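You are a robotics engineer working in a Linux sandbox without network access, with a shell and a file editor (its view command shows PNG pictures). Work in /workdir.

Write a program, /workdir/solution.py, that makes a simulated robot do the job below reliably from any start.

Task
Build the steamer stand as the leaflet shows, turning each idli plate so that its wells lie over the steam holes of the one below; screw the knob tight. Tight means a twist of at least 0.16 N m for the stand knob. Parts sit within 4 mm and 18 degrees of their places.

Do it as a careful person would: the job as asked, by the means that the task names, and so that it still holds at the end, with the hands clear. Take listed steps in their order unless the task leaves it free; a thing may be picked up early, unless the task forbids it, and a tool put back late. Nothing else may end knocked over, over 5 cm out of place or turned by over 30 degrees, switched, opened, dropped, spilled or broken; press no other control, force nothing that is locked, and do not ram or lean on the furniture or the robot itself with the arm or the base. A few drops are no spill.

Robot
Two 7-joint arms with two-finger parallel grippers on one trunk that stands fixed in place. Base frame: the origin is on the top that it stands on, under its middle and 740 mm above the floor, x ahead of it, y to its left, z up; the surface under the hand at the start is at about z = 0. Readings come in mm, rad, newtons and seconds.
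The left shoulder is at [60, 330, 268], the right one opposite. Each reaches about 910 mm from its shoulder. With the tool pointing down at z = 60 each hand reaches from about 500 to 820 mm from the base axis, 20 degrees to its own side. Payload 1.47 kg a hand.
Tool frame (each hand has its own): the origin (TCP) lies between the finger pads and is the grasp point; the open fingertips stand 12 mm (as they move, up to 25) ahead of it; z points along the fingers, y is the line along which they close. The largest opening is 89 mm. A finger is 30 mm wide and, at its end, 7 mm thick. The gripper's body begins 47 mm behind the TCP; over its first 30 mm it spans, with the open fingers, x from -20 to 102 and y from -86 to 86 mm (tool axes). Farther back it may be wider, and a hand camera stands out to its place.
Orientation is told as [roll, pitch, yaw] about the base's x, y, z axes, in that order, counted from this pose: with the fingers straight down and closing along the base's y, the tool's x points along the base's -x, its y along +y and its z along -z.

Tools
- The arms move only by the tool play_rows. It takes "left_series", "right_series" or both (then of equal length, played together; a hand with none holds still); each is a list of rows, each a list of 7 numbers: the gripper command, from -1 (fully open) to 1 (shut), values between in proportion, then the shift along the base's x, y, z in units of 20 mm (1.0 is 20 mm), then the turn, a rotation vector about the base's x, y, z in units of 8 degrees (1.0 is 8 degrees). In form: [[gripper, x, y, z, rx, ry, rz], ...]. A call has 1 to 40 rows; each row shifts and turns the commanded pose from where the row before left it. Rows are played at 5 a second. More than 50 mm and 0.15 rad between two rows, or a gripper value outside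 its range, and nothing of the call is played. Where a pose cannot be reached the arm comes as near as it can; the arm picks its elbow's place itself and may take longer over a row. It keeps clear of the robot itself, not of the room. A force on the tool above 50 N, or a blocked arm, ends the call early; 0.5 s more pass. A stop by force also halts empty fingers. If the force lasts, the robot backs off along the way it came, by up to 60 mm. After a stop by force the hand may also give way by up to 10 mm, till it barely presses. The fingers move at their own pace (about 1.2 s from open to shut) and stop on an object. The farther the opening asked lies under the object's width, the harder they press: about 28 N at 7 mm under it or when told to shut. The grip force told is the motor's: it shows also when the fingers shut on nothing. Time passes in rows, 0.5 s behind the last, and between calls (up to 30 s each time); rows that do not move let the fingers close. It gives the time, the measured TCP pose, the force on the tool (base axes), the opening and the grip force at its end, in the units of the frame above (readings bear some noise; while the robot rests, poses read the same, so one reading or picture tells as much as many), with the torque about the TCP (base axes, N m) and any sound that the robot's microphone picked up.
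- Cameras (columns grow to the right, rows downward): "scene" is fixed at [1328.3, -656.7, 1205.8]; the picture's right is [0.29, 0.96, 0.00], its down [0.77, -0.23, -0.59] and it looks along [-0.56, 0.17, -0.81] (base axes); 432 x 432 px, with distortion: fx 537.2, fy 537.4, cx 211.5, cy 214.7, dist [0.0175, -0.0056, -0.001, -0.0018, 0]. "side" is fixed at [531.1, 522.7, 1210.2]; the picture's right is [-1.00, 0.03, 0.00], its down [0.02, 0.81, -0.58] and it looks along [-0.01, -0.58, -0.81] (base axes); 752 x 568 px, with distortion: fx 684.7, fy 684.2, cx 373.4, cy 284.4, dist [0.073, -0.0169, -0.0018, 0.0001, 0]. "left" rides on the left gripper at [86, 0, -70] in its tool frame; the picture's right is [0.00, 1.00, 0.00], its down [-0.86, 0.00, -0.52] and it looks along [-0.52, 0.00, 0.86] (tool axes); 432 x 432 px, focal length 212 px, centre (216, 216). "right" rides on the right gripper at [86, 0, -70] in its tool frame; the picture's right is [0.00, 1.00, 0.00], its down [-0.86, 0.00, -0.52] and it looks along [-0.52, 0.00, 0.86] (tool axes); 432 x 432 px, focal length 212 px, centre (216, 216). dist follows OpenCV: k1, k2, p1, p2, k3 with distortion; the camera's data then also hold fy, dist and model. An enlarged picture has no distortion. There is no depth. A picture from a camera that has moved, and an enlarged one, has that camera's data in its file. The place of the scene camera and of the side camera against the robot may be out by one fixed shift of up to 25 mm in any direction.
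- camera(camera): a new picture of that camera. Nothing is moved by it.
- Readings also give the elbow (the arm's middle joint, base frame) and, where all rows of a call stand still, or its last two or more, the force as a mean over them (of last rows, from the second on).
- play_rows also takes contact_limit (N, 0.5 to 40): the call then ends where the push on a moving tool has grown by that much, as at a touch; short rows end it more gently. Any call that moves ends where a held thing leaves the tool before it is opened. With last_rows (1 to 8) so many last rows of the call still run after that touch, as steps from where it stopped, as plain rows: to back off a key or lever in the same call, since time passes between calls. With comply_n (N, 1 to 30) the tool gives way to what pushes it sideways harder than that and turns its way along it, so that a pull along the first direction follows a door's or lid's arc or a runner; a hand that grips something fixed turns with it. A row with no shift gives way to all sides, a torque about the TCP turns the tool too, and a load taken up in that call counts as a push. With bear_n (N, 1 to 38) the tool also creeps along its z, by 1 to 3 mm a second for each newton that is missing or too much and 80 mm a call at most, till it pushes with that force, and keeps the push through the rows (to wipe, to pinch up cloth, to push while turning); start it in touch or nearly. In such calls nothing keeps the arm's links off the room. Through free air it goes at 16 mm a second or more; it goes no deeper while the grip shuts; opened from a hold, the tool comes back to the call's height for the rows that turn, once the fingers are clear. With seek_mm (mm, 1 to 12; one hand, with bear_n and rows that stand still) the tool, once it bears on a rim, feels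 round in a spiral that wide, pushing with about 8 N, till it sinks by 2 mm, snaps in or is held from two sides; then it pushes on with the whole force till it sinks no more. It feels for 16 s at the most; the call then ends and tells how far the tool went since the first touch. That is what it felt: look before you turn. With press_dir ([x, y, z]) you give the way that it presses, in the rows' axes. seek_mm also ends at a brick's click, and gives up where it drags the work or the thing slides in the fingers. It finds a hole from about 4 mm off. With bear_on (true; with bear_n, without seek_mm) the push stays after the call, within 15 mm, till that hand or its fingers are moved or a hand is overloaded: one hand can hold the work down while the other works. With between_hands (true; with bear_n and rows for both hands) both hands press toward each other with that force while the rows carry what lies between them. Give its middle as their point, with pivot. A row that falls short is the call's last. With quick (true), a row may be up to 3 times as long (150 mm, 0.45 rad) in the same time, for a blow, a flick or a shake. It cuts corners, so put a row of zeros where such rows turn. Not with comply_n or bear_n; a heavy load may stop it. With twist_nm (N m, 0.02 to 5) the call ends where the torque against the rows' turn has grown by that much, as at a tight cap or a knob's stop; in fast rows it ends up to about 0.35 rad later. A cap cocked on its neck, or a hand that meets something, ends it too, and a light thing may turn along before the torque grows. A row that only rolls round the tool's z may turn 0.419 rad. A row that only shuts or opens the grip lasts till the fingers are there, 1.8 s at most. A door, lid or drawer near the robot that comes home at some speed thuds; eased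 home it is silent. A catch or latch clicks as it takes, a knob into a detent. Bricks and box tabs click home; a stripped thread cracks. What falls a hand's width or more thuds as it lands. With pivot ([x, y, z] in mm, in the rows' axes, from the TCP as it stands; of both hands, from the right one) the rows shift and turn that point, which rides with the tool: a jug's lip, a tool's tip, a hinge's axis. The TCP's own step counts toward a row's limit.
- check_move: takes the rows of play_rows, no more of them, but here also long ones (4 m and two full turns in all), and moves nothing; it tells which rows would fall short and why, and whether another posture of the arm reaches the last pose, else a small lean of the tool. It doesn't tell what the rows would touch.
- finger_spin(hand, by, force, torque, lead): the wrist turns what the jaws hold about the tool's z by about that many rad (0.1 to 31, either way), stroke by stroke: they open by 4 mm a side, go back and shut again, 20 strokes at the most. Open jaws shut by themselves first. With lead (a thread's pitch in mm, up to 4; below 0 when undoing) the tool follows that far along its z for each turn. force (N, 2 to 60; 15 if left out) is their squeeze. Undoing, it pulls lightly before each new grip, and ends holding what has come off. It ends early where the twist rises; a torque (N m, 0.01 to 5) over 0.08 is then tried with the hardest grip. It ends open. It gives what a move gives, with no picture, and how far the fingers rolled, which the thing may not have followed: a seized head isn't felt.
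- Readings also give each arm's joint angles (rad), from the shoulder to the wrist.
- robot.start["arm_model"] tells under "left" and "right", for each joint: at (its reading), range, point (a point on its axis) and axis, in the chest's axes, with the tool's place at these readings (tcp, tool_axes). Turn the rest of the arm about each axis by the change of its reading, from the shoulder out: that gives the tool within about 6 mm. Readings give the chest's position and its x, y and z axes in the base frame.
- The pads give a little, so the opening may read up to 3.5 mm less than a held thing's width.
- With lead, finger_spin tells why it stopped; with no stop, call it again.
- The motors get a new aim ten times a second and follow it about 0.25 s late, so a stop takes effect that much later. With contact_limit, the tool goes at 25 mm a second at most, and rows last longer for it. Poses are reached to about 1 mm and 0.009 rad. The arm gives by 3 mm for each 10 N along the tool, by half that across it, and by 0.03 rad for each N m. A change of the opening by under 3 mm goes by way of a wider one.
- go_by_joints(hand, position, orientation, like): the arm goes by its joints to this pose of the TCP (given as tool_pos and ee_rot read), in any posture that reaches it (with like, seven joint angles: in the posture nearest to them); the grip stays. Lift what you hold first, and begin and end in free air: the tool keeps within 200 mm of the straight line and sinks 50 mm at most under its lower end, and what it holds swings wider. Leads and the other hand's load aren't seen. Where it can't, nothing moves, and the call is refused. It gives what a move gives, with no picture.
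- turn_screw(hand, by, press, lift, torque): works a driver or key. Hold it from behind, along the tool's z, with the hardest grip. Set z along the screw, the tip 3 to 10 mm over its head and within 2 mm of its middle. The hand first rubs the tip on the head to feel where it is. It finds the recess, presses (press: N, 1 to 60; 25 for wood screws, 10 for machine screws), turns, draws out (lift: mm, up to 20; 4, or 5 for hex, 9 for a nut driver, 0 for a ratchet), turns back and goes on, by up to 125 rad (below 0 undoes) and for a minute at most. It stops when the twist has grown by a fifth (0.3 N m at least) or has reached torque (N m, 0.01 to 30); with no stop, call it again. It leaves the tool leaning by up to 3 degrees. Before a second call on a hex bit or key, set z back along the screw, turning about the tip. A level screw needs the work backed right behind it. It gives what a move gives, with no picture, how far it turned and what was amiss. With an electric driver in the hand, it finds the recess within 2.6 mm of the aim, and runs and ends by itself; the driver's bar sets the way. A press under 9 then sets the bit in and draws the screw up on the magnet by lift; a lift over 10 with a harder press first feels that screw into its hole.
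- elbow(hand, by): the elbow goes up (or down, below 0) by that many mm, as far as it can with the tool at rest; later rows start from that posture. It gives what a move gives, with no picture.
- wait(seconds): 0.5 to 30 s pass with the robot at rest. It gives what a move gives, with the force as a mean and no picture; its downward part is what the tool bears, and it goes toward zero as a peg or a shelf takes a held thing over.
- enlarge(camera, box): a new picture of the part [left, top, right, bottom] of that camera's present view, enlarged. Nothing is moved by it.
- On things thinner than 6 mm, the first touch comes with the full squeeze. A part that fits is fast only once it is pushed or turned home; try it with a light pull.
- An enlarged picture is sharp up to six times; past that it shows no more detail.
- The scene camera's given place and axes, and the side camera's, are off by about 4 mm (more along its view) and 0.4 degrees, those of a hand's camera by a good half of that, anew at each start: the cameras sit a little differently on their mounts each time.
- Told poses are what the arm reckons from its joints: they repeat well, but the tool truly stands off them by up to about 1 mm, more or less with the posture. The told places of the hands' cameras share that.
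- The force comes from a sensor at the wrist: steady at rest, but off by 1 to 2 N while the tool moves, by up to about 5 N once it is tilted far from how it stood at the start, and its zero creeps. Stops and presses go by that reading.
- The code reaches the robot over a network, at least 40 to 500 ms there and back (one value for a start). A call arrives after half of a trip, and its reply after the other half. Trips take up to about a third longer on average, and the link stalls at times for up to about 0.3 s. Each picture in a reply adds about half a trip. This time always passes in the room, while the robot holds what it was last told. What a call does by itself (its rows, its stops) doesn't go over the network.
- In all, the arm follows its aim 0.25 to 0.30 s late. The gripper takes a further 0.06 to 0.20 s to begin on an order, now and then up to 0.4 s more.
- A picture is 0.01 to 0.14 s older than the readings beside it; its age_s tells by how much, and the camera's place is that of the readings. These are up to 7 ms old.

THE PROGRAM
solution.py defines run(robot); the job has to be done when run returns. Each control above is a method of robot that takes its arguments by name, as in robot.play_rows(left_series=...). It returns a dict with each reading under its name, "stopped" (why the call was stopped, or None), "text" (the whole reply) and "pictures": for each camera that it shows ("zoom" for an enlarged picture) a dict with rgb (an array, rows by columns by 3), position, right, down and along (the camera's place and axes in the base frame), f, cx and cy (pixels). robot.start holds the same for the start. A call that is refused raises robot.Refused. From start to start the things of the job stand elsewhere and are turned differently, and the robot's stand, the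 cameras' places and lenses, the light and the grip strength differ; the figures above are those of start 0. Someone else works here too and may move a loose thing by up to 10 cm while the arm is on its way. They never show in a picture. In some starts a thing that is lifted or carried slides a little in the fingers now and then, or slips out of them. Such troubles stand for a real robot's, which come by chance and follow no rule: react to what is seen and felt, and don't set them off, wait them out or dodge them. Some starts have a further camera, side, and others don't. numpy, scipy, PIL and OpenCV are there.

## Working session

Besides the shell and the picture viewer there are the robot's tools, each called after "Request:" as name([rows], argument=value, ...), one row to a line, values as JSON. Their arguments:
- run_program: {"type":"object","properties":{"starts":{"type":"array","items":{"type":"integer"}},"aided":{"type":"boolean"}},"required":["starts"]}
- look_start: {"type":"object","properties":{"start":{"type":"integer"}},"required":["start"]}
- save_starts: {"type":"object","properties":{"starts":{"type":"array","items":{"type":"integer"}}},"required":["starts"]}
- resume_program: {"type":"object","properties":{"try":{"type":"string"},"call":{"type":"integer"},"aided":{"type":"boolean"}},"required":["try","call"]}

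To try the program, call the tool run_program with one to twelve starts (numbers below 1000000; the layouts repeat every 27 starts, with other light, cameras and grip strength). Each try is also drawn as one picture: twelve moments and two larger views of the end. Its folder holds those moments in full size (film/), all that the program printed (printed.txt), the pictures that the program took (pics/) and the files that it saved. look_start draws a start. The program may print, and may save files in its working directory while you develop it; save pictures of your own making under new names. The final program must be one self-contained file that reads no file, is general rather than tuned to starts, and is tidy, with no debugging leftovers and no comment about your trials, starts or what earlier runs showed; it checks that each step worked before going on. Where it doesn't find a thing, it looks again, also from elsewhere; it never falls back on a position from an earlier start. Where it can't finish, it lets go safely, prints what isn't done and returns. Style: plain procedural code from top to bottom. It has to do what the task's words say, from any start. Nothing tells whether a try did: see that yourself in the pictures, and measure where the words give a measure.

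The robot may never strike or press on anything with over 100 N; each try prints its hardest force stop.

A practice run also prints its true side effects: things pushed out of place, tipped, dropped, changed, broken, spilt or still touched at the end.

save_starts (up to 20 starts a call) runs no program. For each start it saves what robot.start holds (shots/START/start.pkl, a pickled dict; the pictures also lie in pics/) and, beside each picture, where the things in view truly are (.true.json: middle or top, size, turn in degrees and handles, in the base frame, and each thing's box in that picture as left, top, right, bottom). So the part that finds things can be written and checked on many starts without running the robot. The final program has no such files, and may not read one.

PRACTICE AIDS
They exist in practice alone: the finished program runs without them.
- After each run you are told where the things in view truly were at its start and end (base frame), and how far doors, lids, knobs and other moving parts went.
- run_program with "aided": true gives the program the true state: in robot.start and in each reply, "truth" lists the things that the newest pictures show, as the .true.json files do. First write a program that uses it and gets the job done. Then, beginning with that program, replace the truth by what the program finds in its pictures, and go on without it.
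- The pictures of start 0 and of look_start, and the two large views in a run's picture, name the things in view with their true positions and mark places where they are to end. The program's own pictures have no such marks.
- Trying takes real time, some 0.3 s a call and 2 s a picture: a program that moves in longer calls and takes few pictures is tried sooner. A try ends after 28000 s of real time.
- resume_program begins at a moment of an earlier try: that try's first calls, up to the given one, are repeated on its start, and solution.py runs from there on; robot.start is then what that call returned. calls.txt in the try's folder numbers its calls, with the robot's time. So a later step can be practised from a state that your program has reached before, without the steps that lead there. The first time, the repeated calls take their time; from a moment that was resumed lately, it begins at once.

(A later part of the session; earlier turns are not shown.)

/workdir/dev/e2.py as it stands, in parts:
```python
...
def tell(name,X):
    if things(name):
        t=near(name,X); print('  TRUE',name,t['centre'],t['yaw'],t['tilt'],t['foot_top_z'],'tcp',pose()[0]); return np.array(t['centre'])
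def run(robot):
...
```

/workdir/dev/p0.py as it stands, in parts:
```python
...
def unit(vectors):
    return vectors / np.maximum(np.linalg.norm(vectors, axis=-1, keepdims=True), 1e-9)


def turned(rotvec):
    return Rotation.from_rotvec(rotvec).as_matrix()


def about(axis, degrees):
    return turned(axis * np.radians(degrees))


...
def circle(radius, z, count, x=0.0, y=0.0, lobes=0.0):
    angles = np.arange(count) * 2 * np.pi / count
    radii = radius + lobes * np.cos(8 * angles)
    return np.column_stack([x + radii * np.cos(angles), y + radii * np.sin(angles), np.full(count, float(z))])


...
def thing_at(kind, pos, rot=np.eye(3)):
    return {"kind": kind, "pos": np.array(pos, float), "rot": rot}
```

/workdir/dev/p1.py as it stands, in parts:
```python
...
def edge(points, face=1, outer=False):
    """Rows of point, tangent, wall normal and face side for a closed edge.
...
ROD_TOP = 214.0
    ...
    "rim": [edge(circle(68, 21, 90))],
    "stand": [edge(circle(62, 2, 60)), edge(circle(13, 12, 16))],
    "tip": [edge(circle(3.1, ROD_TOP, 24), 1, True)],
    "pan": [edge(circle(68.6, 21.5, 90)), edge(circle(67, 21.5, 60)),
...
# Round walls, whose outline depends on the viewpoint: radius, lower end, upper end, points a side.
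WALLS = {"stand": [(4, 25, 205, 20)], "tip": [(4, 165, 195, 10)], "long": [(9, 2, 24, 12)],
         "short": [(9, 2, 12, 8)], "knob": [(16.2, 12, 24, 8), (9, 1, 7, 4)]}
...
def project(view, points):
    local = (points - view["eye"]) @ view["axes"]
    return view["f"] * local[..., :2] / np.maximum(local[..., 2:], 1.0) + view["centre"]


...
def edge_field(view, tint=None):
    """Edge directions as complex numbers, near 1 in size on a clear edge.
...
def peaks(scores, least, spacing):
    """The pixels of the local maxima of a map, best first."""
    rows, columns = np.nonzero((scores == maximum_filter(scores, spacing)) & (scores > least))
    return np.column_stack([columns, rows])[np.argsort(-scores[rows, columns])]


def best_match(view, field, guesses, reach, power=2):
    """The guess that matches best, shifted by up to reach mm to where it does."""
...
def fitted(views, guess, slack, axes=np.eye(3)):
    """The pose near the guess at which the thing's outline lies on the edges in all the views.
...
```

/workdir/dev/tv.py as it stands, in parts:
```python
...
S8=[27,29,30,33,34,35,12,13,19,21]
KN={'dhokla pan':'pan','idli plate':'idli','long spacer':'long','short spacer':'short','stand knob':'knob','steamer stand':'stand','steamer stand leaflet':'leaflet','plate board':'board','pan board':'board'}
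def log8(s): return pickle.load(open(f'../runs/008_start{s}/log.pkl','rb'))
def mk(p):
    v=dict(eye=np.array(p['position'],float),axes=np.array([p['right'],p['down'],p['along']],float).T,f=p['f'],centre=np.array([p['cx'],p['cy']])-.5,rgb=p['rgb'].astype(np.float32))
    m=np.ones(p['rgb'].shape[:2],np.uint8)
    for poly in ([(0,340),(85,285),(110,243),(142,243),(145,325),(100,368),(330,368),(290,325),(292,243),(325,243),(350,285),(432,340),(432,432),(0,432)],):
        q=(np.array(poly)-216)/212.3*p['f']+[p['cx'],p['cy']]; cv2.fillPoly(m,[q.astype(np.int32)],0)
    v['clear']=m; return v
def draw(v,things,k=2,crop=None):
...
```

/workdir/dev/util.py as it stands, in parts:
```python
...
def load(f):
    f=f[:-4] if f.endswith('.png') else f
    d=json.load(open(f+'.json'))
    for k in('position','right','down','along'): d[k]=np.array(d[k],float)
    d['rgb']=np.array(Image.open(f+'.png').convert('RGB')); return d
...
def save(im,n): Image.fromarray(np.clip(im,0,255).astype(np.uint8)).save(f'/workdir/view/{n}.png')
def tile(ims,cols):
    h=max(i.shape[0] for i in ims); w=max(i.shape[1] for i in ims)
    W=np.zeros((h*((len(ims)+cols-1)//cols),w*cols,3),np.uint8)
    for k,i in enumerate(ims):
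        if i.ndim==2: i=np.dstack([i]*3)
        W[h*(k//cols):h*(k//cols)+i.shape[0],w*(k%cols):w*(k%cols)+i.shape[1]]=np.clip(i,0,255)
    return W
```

View /workdir/view/a.png

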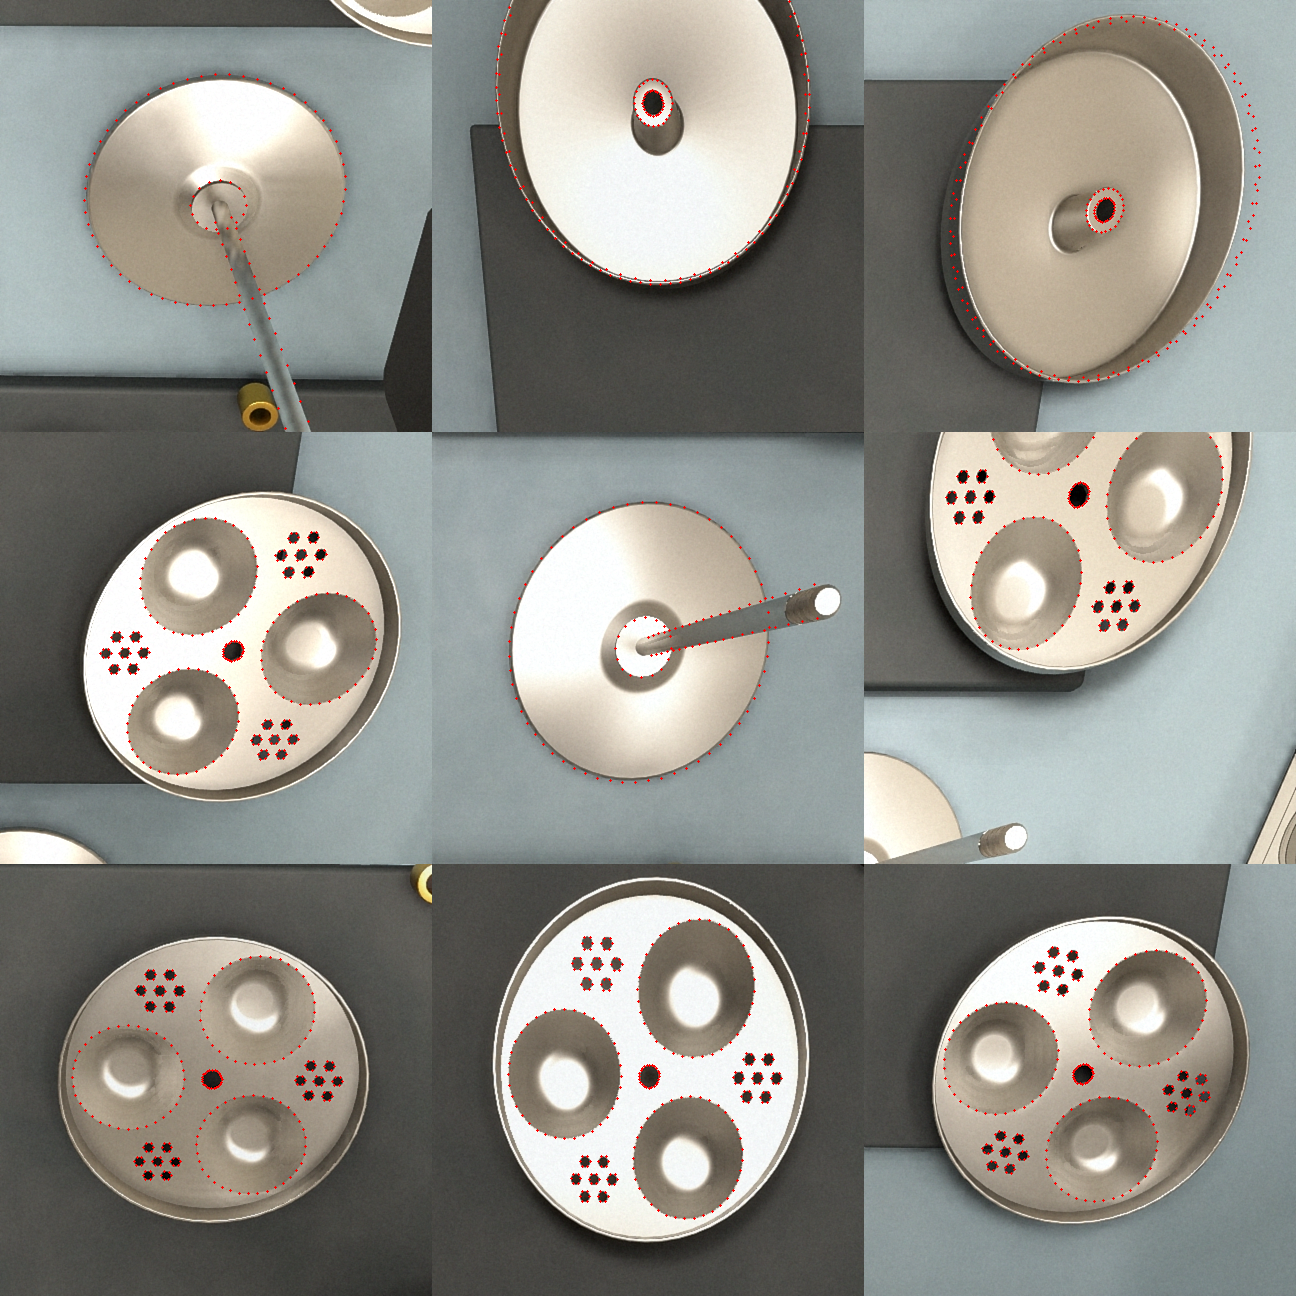

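```bash
cd /workdir/dev && cat > t2.py <<'E'
from tv import *
from scipy.optimize import least_squares
ims=[]
for s in S8:
    LOG,st=log8(s); obs=[]
    for k,p,e in LOG:
        if k=='tip':
            v=mk(p); tip=e[0]
            b=best_match(v,edge_field(v),[thing_at('tip',tip-[0,0,214])],12); f=fitted([v],b,[5,5,0,0,0,0])
            px=project(v,f['pos']+[0,0,214])
            if f['score']>.2: obs.append((v,px,tip,f['score']))
            if s in(27,13,30,19): ims.append(cv2.getRectSubPix(draw(v,[f],1),(180,180),tuple(np.floor(px)+.5)))
    def res(x,obs):
        r=[]
        for v,px,tip,_ in obs:
            w=dict(v,eye=v['eye']+v['axes']@x[:3],axes=v['axes']@turned(np.radians(x[3:6]))); T=obs[0][2]+x[6:9]
            r+=list((project(w,T)-px)*np.linalg.norm(T-w['eye'])/v['f']/.5)
        return np.r_[r,x[:3]/3,x[3:6]/.25,x[8]/.5]
    o=least_squares(res,np.zeros(9),args=(obs,)); print(s,o.x,'res',(o.fun[:-7]*.5).round(1),np.array([o[3] for o in obs]))
save(tile(ims,7),'a')
E
python t2.py
```

```text
27 [ 0.98 -0.57 -1.97 -0.13  0.02 -0.14 -0.15  0.17 -0.16] res [-0.2 -0.2  0.1  0.1  0.1 -0.  -0.   0.   0.1 -0.3 -0.1  0.4  0.   0. ] [0.67 0.68 0.66 0.7  0.74 0.55 0.55]
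29 [-1.53 -0.85 -3.8   0.05 -0.11 -0.12  0.67 -0.34 -0.28] res [ 0.  -0.1  0.1  0.1  0.  -0.2  0.2 -0.2 -0.1  0.1 -0.2  0.1 -0.1  0.2] [0.59 0.51 0.61 0.51 0.58 0.62 0.54]
30 [-2.27  0.81  1.4  -0.03  0.09 -0.02 -0.25 -0.11 -0.09] res [-0.1 -0.2  0.1 -0.1  0.2 -0.  -0.2  0.   0.1  0.1  0.   0.1 -0.2  0.2] [0.69 0.76 0.78 0.81 0.76 0.72 0.68]
33 [-1.94  0.59  1.31  0.02  0.1  -0.07 -0.39 -0.29 -0.09] res [-0.   0.1 -0.1  0.1  0.2 -0.1 -0.2  0.  -0.1 -0.1  0.   0.1  0.1 -0.1] [0.59 0.74 0.78 0.75 0.66 0.74 0.76]
34 [-1.21 -1.72 -2.81  0.12  0.04  0.02  0.15 -0.28 -0.11] res [-0.1  0.1  0.2 -0.1  0.  -0.  -0.1 -0.  -0.  -0.2 -0.   0.2] [0.63 0.62 0.65 0.7  0.72 0.65]
35 [ 2.09 -0.31 -2.59  0.1  -0.08 -0.03 -0.1   0.22 -0.3 ] res [ 0.1 -0.1 -0.  -0.  -0.1 -0.2  0.2  0.2  0.1 -0.2 -0.1  0.  -0.   0.3] [0.59 0.59 0.65 0.6  0.67 0.68 0.37]
12 [ 1.11 -0.81 -0.77  0.2   0.12 -0.05 -0.42 -1.25 -0.42] res [ 0.1 -0.3  0.1 -0.2  0.4 -0.4 -0.3  0.2  0.5  0.2 -0.2 -0.  -0.5  0.5] [0.62 0.7  0.64 0.69 0.59 0.88 0.62]
13 [-2.34  2.51  3.01 -0.44 -0.15 -0.11 -0.75 -0.51  1.56] res [ 0.3  1.7  0.8  1.5  0.6  0.3  0.2  1.7 -0.1  0.5 -0.9  1.  -0.9 -6.8] [0.6  0.63 0.86 0.74 0.83 0.61 0.31]
19 [-1.56 -0.52  2.92  0.03 -0.16 -0.11  0.1  -0.21 -0.03] res [ 0.2 -0.1  0.1  0.2 -0.2 -0.1 -0.1 -0.1 -0.1  0.1 -0.1  0.1  0.2 -0. ] [0.58 0.66 0.81 0.71 0.69 0.7  0.71]
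21 [ 0.92 -0.57 -1.78  0.07  0.09 -0.2   0.44 -0.19 -0.44] res [-0.   0.2 -0.  -0.2  0.1 -0.4  0.   0.1  0.1 -0.4  0.   0.3 -0.2  0.4] [0.64 0.65 0.67 0.6  0.69 0.65 0.66]
```

View /workdir/view/a.png

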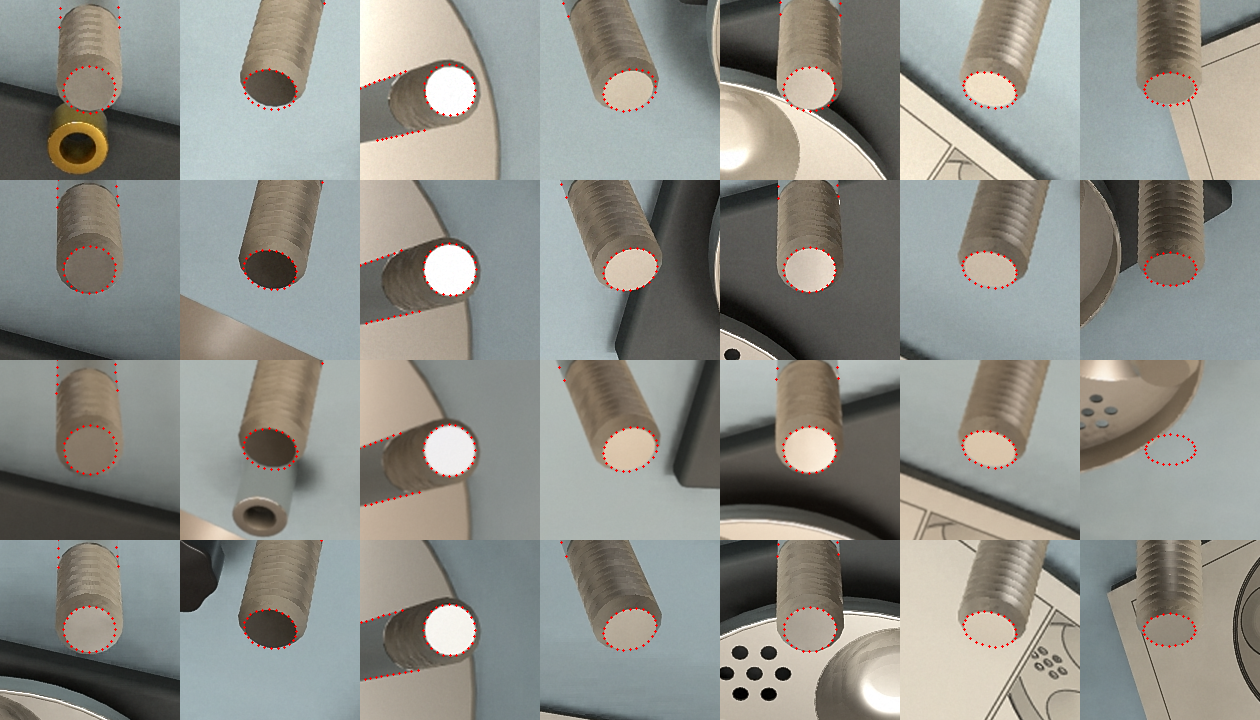

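```bash
cd /workdir/dev && python - <<'E'
import re
s=open('p1.py').read()
s=s.replace('''"tip": [edge(circle(3.1, ROD_TOP, 24), 1, True)],''','''"tip": [edge(circle(3, ROD_TOP, 32), 1, True), edge(circle(3.9, ROD_TOP - 1.6, 16), 1, True)],''')
s=s.replace('"tip": [(4, 165, 195, 10)]','"tip": [(4, 175, 194, 8), (3.95, 197, 211, 8)]')
s=s.replace('circle(62, 2, 60)','circle(60, 2, 60)')
open('p1.py','w').write(s)
s=open('t2.py').read()
s=s.replace(">.2",">.4").replace("ims=[]","ims=[];CAL={}").replace("print(s,o.x","CAL[s]=o.x;print(s,o.x")+"pickle.dump(CAL,open('cal8.pkl','wb'))\n"
open('t2.py','w').write(s)
E
python t2.py
cat >> tv.py <<'E'
def mkc(p,s):
    v=mk(p); x=pickle.load(open('cal8.pkl','rb'))[s]
    return dict(v,eye=v['eye']+v['axes']@x[:3],axes=v['axes']@turned(np.radians(x[3:6])))
def rz_map(items,rs,zs,centres=[(0,0)],n=72):
    "mean edge strength of rings (r,z) over (view,thing) items"
    M=np.zeros((len(zs),len(rs))); N=0
    a=np.arange(n)*2*np.pi/n; e=np.c_[np.cos(a),np.sin(a),0*a]; tg=np.c_[-np.sin(a),np.cos(a),0*a]
    for v,t in items:
        g=cv2.GaussianBlur(v['rgb'].mean(2),(0,0),.6); gx=cv2.Sobel(g,-1,1,0)/8; gy=cv2.Sobel(g,-1,0,1)/8
        for c in centres:
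            P=(np.r_[c,0]+rs[None,:,None,None]*e+zs[:,None,None,None]*Z)@t['rot'].T+t['pos']
            px=project(v,P); al=unit(project(v,P+.1*tg@t['rot'].T)-px); co=[px[...,1],px[...,0]]
            d=map_coordinates(gx,co,order=1)*al[...,1]-map_coordinates(gy,co,order=1)*al[...,0]
            M+=(np.sqrt(np.abs(d))*map_coordinates(v['clear'],co,order=0)).mean(2); N+=1
    return M/N
def show_rz(M,rs,zs,k=6):
    im=cv2.applyColorMap((255*(M-M.min())/np.ptp(M)).astype(np.uint8),cv2.COLORMAP_JET)[::-1,:,::-1]; im=cv2.resize(im,(400,300),interpolation=cv2.INTER_LINEAR).copy()
    pk=peaks(M,M.min()+.35*np.ptp(M),7)[:5]; print('   peaks r,z',[(round(float(rs[u]),2),round(float(zs[w]),1),round(float(M[w,u]),2)) for u,w in pk])
    cv2.putText(im,f'r {rs[0]:.0f}..{rs[-1]:.0f} z {zs[0]:.0f}..{zs[-1]:.0f}',(3,14),0,.5,(255,255,255)); return im
E
cat > t3.py <<'E'
from tv import *
I={}
for s in S8:
    LOG,st=log8(s)
    for k,p,e in LOG:
        if k=='near' and not e['tilt']:
            v=mkc(p,s); kind=KN[e['name']]; c=np.array(e['centre'],float); z=e['foot_top_z'][0]; z=12 if z>6 else 0
            if kind=='idli': z+=13
            g=thing_at(kind,[c[0],c[1],z],about(Z,e['yaw']))
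            b=best_match(v,edge_field(v),[g],3); f=fitted([v],b,[2,2,0,0,0,3 if kind in('idli','knob') else 0])
            if f['score']>.3: I.setdefault(kind,[]).append((v,f,f['pos']-g['pos']))
for k in I: print(k,len(I[k]),np.std([i[2] for i in I[k]],0),np.percentile([i[1]['score'] for i in I[k]],[0,10,50,100]))
J={k:[i[:2] for i in I[k]] for k in I}; A=np.arange; ims=[]
for k,rs,zs,c in (('stand',A(55,66,.2),A(-4,12,.4),None),('stand',A(8,24,.2),A(4,24,.4),None),('pan',A(60,72,.15),A(-4,28,.4),None),('pan',A(3,13,.1),A(-4,28,.4),None),('idli',A(62,72,.15),A(-6,16,.4),None),('idli',A(22,28,.1),A(-5,8,.3),[(38,0)]),('long',A(3,11,.1),A(-3,30,.4),None),('short',A(3,11,.1),A(-3,18,.3),None),('knob',A(12,19,.1),A(5,30,.4),None)):
    print(k); ims.append(show_rz(rz_map(J[k],rs,zs,c or [(0,0)]),rs,zs))
save(tile(ims,3),'a')
E
python t3.py
```

```text
27 [ 1.1  -0.48 -2.05 -0.11 -0.02 -0.18 -0.19  0.16 -0.19] res [-0.1 -0.1  0.1  0.1  0.1 -0.1  0.  -0.1  0.1 -0.3 -0.2  0.4  0.1  0. ] [0.74 0.75 0.75 0.74 0.79 0.73 0.63]
29 [-1.55 -0.75 -3.92  0.06 -0.1  -0.12  0.67 -0.31 -0.29] res [ 0.1 -0.1  0.1  0.1  0.1 -0.2  0.2 -0.2 -0.1  0.1 -0.2  0.1 -0.2  0.2] [0.67 0.63 0.79 0.68 0.76 0.69 0.65]
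30 [-2.35  0.83  1.33 -0.03  0.1  -0.05 -0.25 -0.12 -0.11] res [-0.1 -0.1  0.1 -0.1  0.2 -0.1 -0.2  0.   0.1  0.1  0.1  0.1 -0.2  0.1] [0.69 0.77 0.75 0.83 0.73 0.82 0.67]
33 [-2.05  0.62  1.36  0.03  0.11 -0.06 -0.36 -0.29 -0.11] res [-0.  -0.  -0.   0.2  0.2 -0.1 -0.1  0.1 -0.1 -0.2  0.   0.1  0.1 -0.1] [0.74 0.85 0.82 0.76 0.7  0.74 0.75]
34 [-1.3  -1.68 -3.05  0.13  0.06  0.03  0.2  -0.27 -0.09] res [-0.1  0.2  0.2 -0.1  0.   0.  -0.1 -0.  -0.  -0.2 -0.   0.1] [0.75 0.82 0.78 0.8  0.81 0.72]
35 [ 2.12 -0.2  -2.61  0.12 -0.07 -0.04 -0.08  0.23 -0.31] res [ 0.  -0.  -0.1 -0.  -0.1 -0.3  0.1  0.2  0.2 -0.2 -0.2  0.   0.   0.3] [0.74 0.7  0.83 0.73 0.74 0.75 0.51]
12 [ 0.99 -0.74 -0.79  0.2   0.15 -0.05 -0.32 -1.21 -0.39] res [ 0.1 -0.2  0.1 -0.1  0.4 -0.4 -0.4  0.1  0.4  0.2 -0.1 -0.1 -0.4  0.5] [0.69 0.72 0.73 0.75 0.56 0.78 0.65]
13 [-2.28  3.75  2.24 -0.1  -0.07 -0.07 -0.04 -0.87 -0.2 ] res [ 0.  -0.2  0.1 -0.1 -0.1 -0.1  0.1  0.1 -0.  -0.1  0.1  0.2 -0.2  0.3] [0.63 0.75 0.64 0.85 0.78 0.83 0.54]
19 [-1.52 -0.43  3.04  0.04 -0.17 -0.11  0.06 -0.2  -0.03] res [ 0.3 -0.1  0.1  0.2 -0.2 -0.1 -0.1 -0.1 -0.1  0.1 -0.1  0.1  0.1 -0.1] [0.55 0.61 0.69 0.59 0.61 0.68 0.56]
21 [ 0.73 -0.53 -1.98  0.08  0.13 -0.2   0.5  -0.22 -0.47] res [-0.1  0.1  0.  -0.1  0.3 -0.5 -0.   0.1  0.1 -0.3 -0.   0.3 -0.2  0.4] [0.71 0.74 0.84 0.69 0.77 0.71 0.67]
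stand 19 [0.66 1.08 0.  ] [0.42 0.48 0.55 0.63]
pan 15 [0.74 1.52 0.  ] [0.54 0.56 0.62 0.71]
idli 50 [0.63 1.29 0.  ] [0.41 0.48 0.56 0.74]
long 58 [0.74 1.29 0.  ] [0.34 0.57 0.64 0.8 ]
knob 12 [0.77 1.29 0.  ] [0.35 0.35 0.38 0.46]
short 30 [0.74 1.25 0.  ] [0.48 0.58 0.76 0.9 ]
stand
   peaks r,z [(60.6, 3.6, 3.64)]
stand
   peaks r,z [(13.2, 12.0, 3.71), (13.0, 14.0, 3.64), (20.0, 8.8, 2.77), (18.8, 22.4, 1.88)]
pan
   peaks r,z [(64.5, 3.2, 6.44), (69.45, 21.6, 5.06), (68.55, 21.6, 4.98), (69.3, 20.0, 4.96)]
pan
   peaks r,z [(4.5, 22.4, 7.86), (8.3, 21.6, 5.82), (12.3, 3.2, 5.63), (6.6, 16.0, 4.05), (6.0, 27.6, 3.84)]
idli
   peaks r,z [(69.8, 9.2, 6.19), (67.1, 0.8, 4.98)]
idli
   peaks r,z [(25.5, 1.6, 4.57)]
long
   peaks r,z [(5.3, 26.2, 6.81), (8.7, 25.8, 5.25)]
short
   peaks r,z [(5.4, 13.8, 6.08), (8.8, 14.1, 4.78), (7.0, 9.0, 3.06)]
knob
   peaks r,z [(15.5, 27.4, 3.21), (16.3, 14.2, 1.88)]
```

View /workdir/view/a.png

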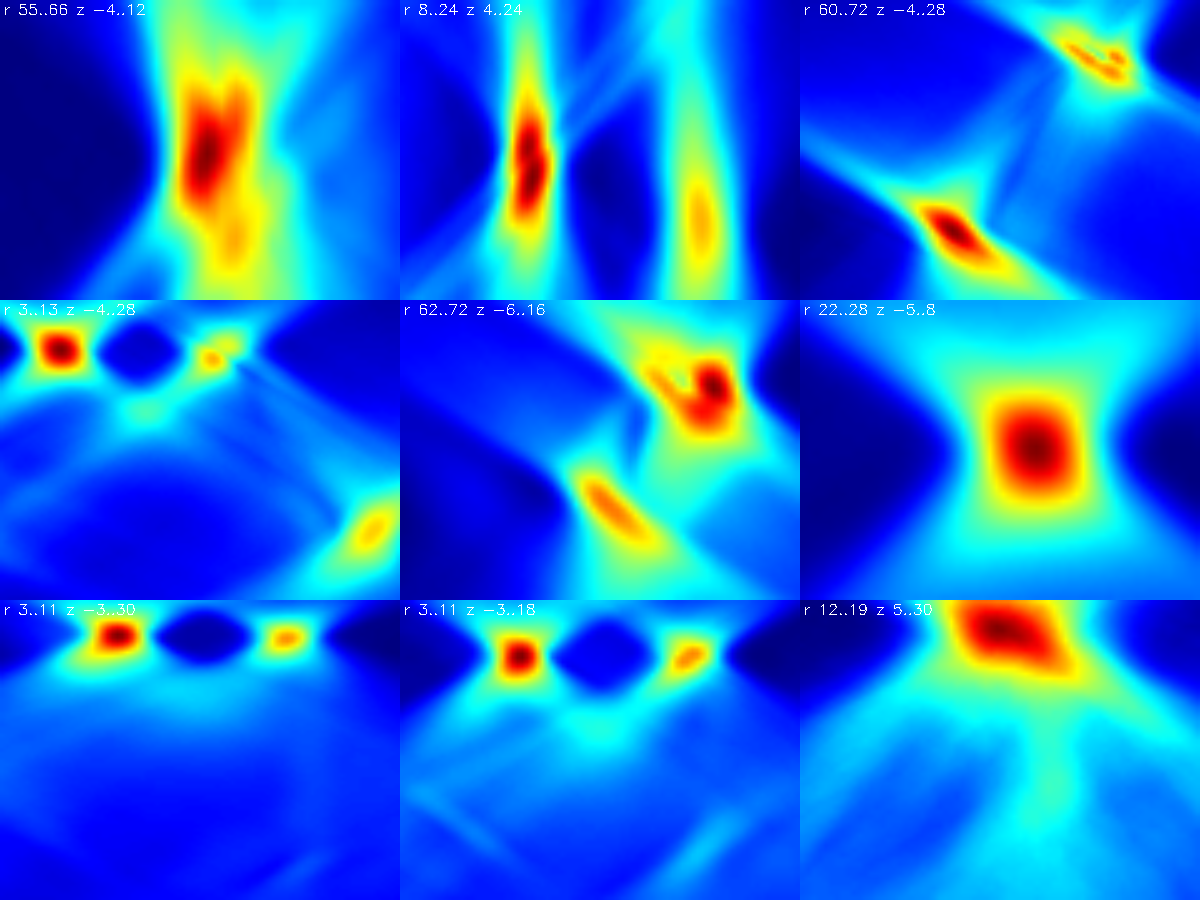

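```bash
cd /workdir/dev
cat > t4.py <<'E'
from tv import *
M=[]
for s in range(40):
    st=pickle.load(open(f'../shots/{s}/start.pkl','rb')); v=mk(st['pictures']['right'])
    R=Rotation.from_euler('xyz',st['right_ee_rot']).as_matrix()@np.diag([-1,1,-1.])
    A=R.T@v['axes']; M.append([*(R.T@(v['eye']-st['right_tool_pos'])),np.degrees(np.arctan2(-A[0,2],A[2,2])),A[1,2],A[1,1],v['f'],*st['chest position'],*st['arm_model']['right']['point'][0],*st['right_tool_pos'],*st['left_tool_pos'],*st['right_joint angles']])
M=np.array(M); print(M.mean(0)); print(M.std(0)); print(M.min(0)); print(M.max(0))
E
python t4.py
```

```text
[  85.67    0.03  -69.88   31.15   -0.      0.    212.3    -0.01    0.    268.01   60.   -330.      0.    390.69 -483.27  305.23  437.72  -36.89  287.38   -1.02   -0.43    0.47    2.17    0.21
    1.37    2.5 ]
[ 0.43  0.32  0.18  0.06  0.    0.    0.    0.1   0.1   0.09  0.    0.    0.   58.56 40.54 37.94 45.76 28.73 33.69  0.25  0.2   0.23  0.16  0.05  0.11  0.11]
[  84.8    -0.63  -70.2    31.03   -0.     -0.    212.3    -0.2    -0.2   267.9    60.   -330.      0.    301.1  -538.3   215.5   385.4   -88.5   227.6    -1.27   -0.89   -0.59    1.43    0.11
    1.18    2.4 ]
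[  86.4     0.77  -69.4    31.26    0.      0.    212.3     0.2     0.2   268.2    60.   -330.      0.    664.7  -330.    359.    577.     52.9   352.3     0.44    0.54    0.79    2.58    0.35
    1.55    2.96]
```

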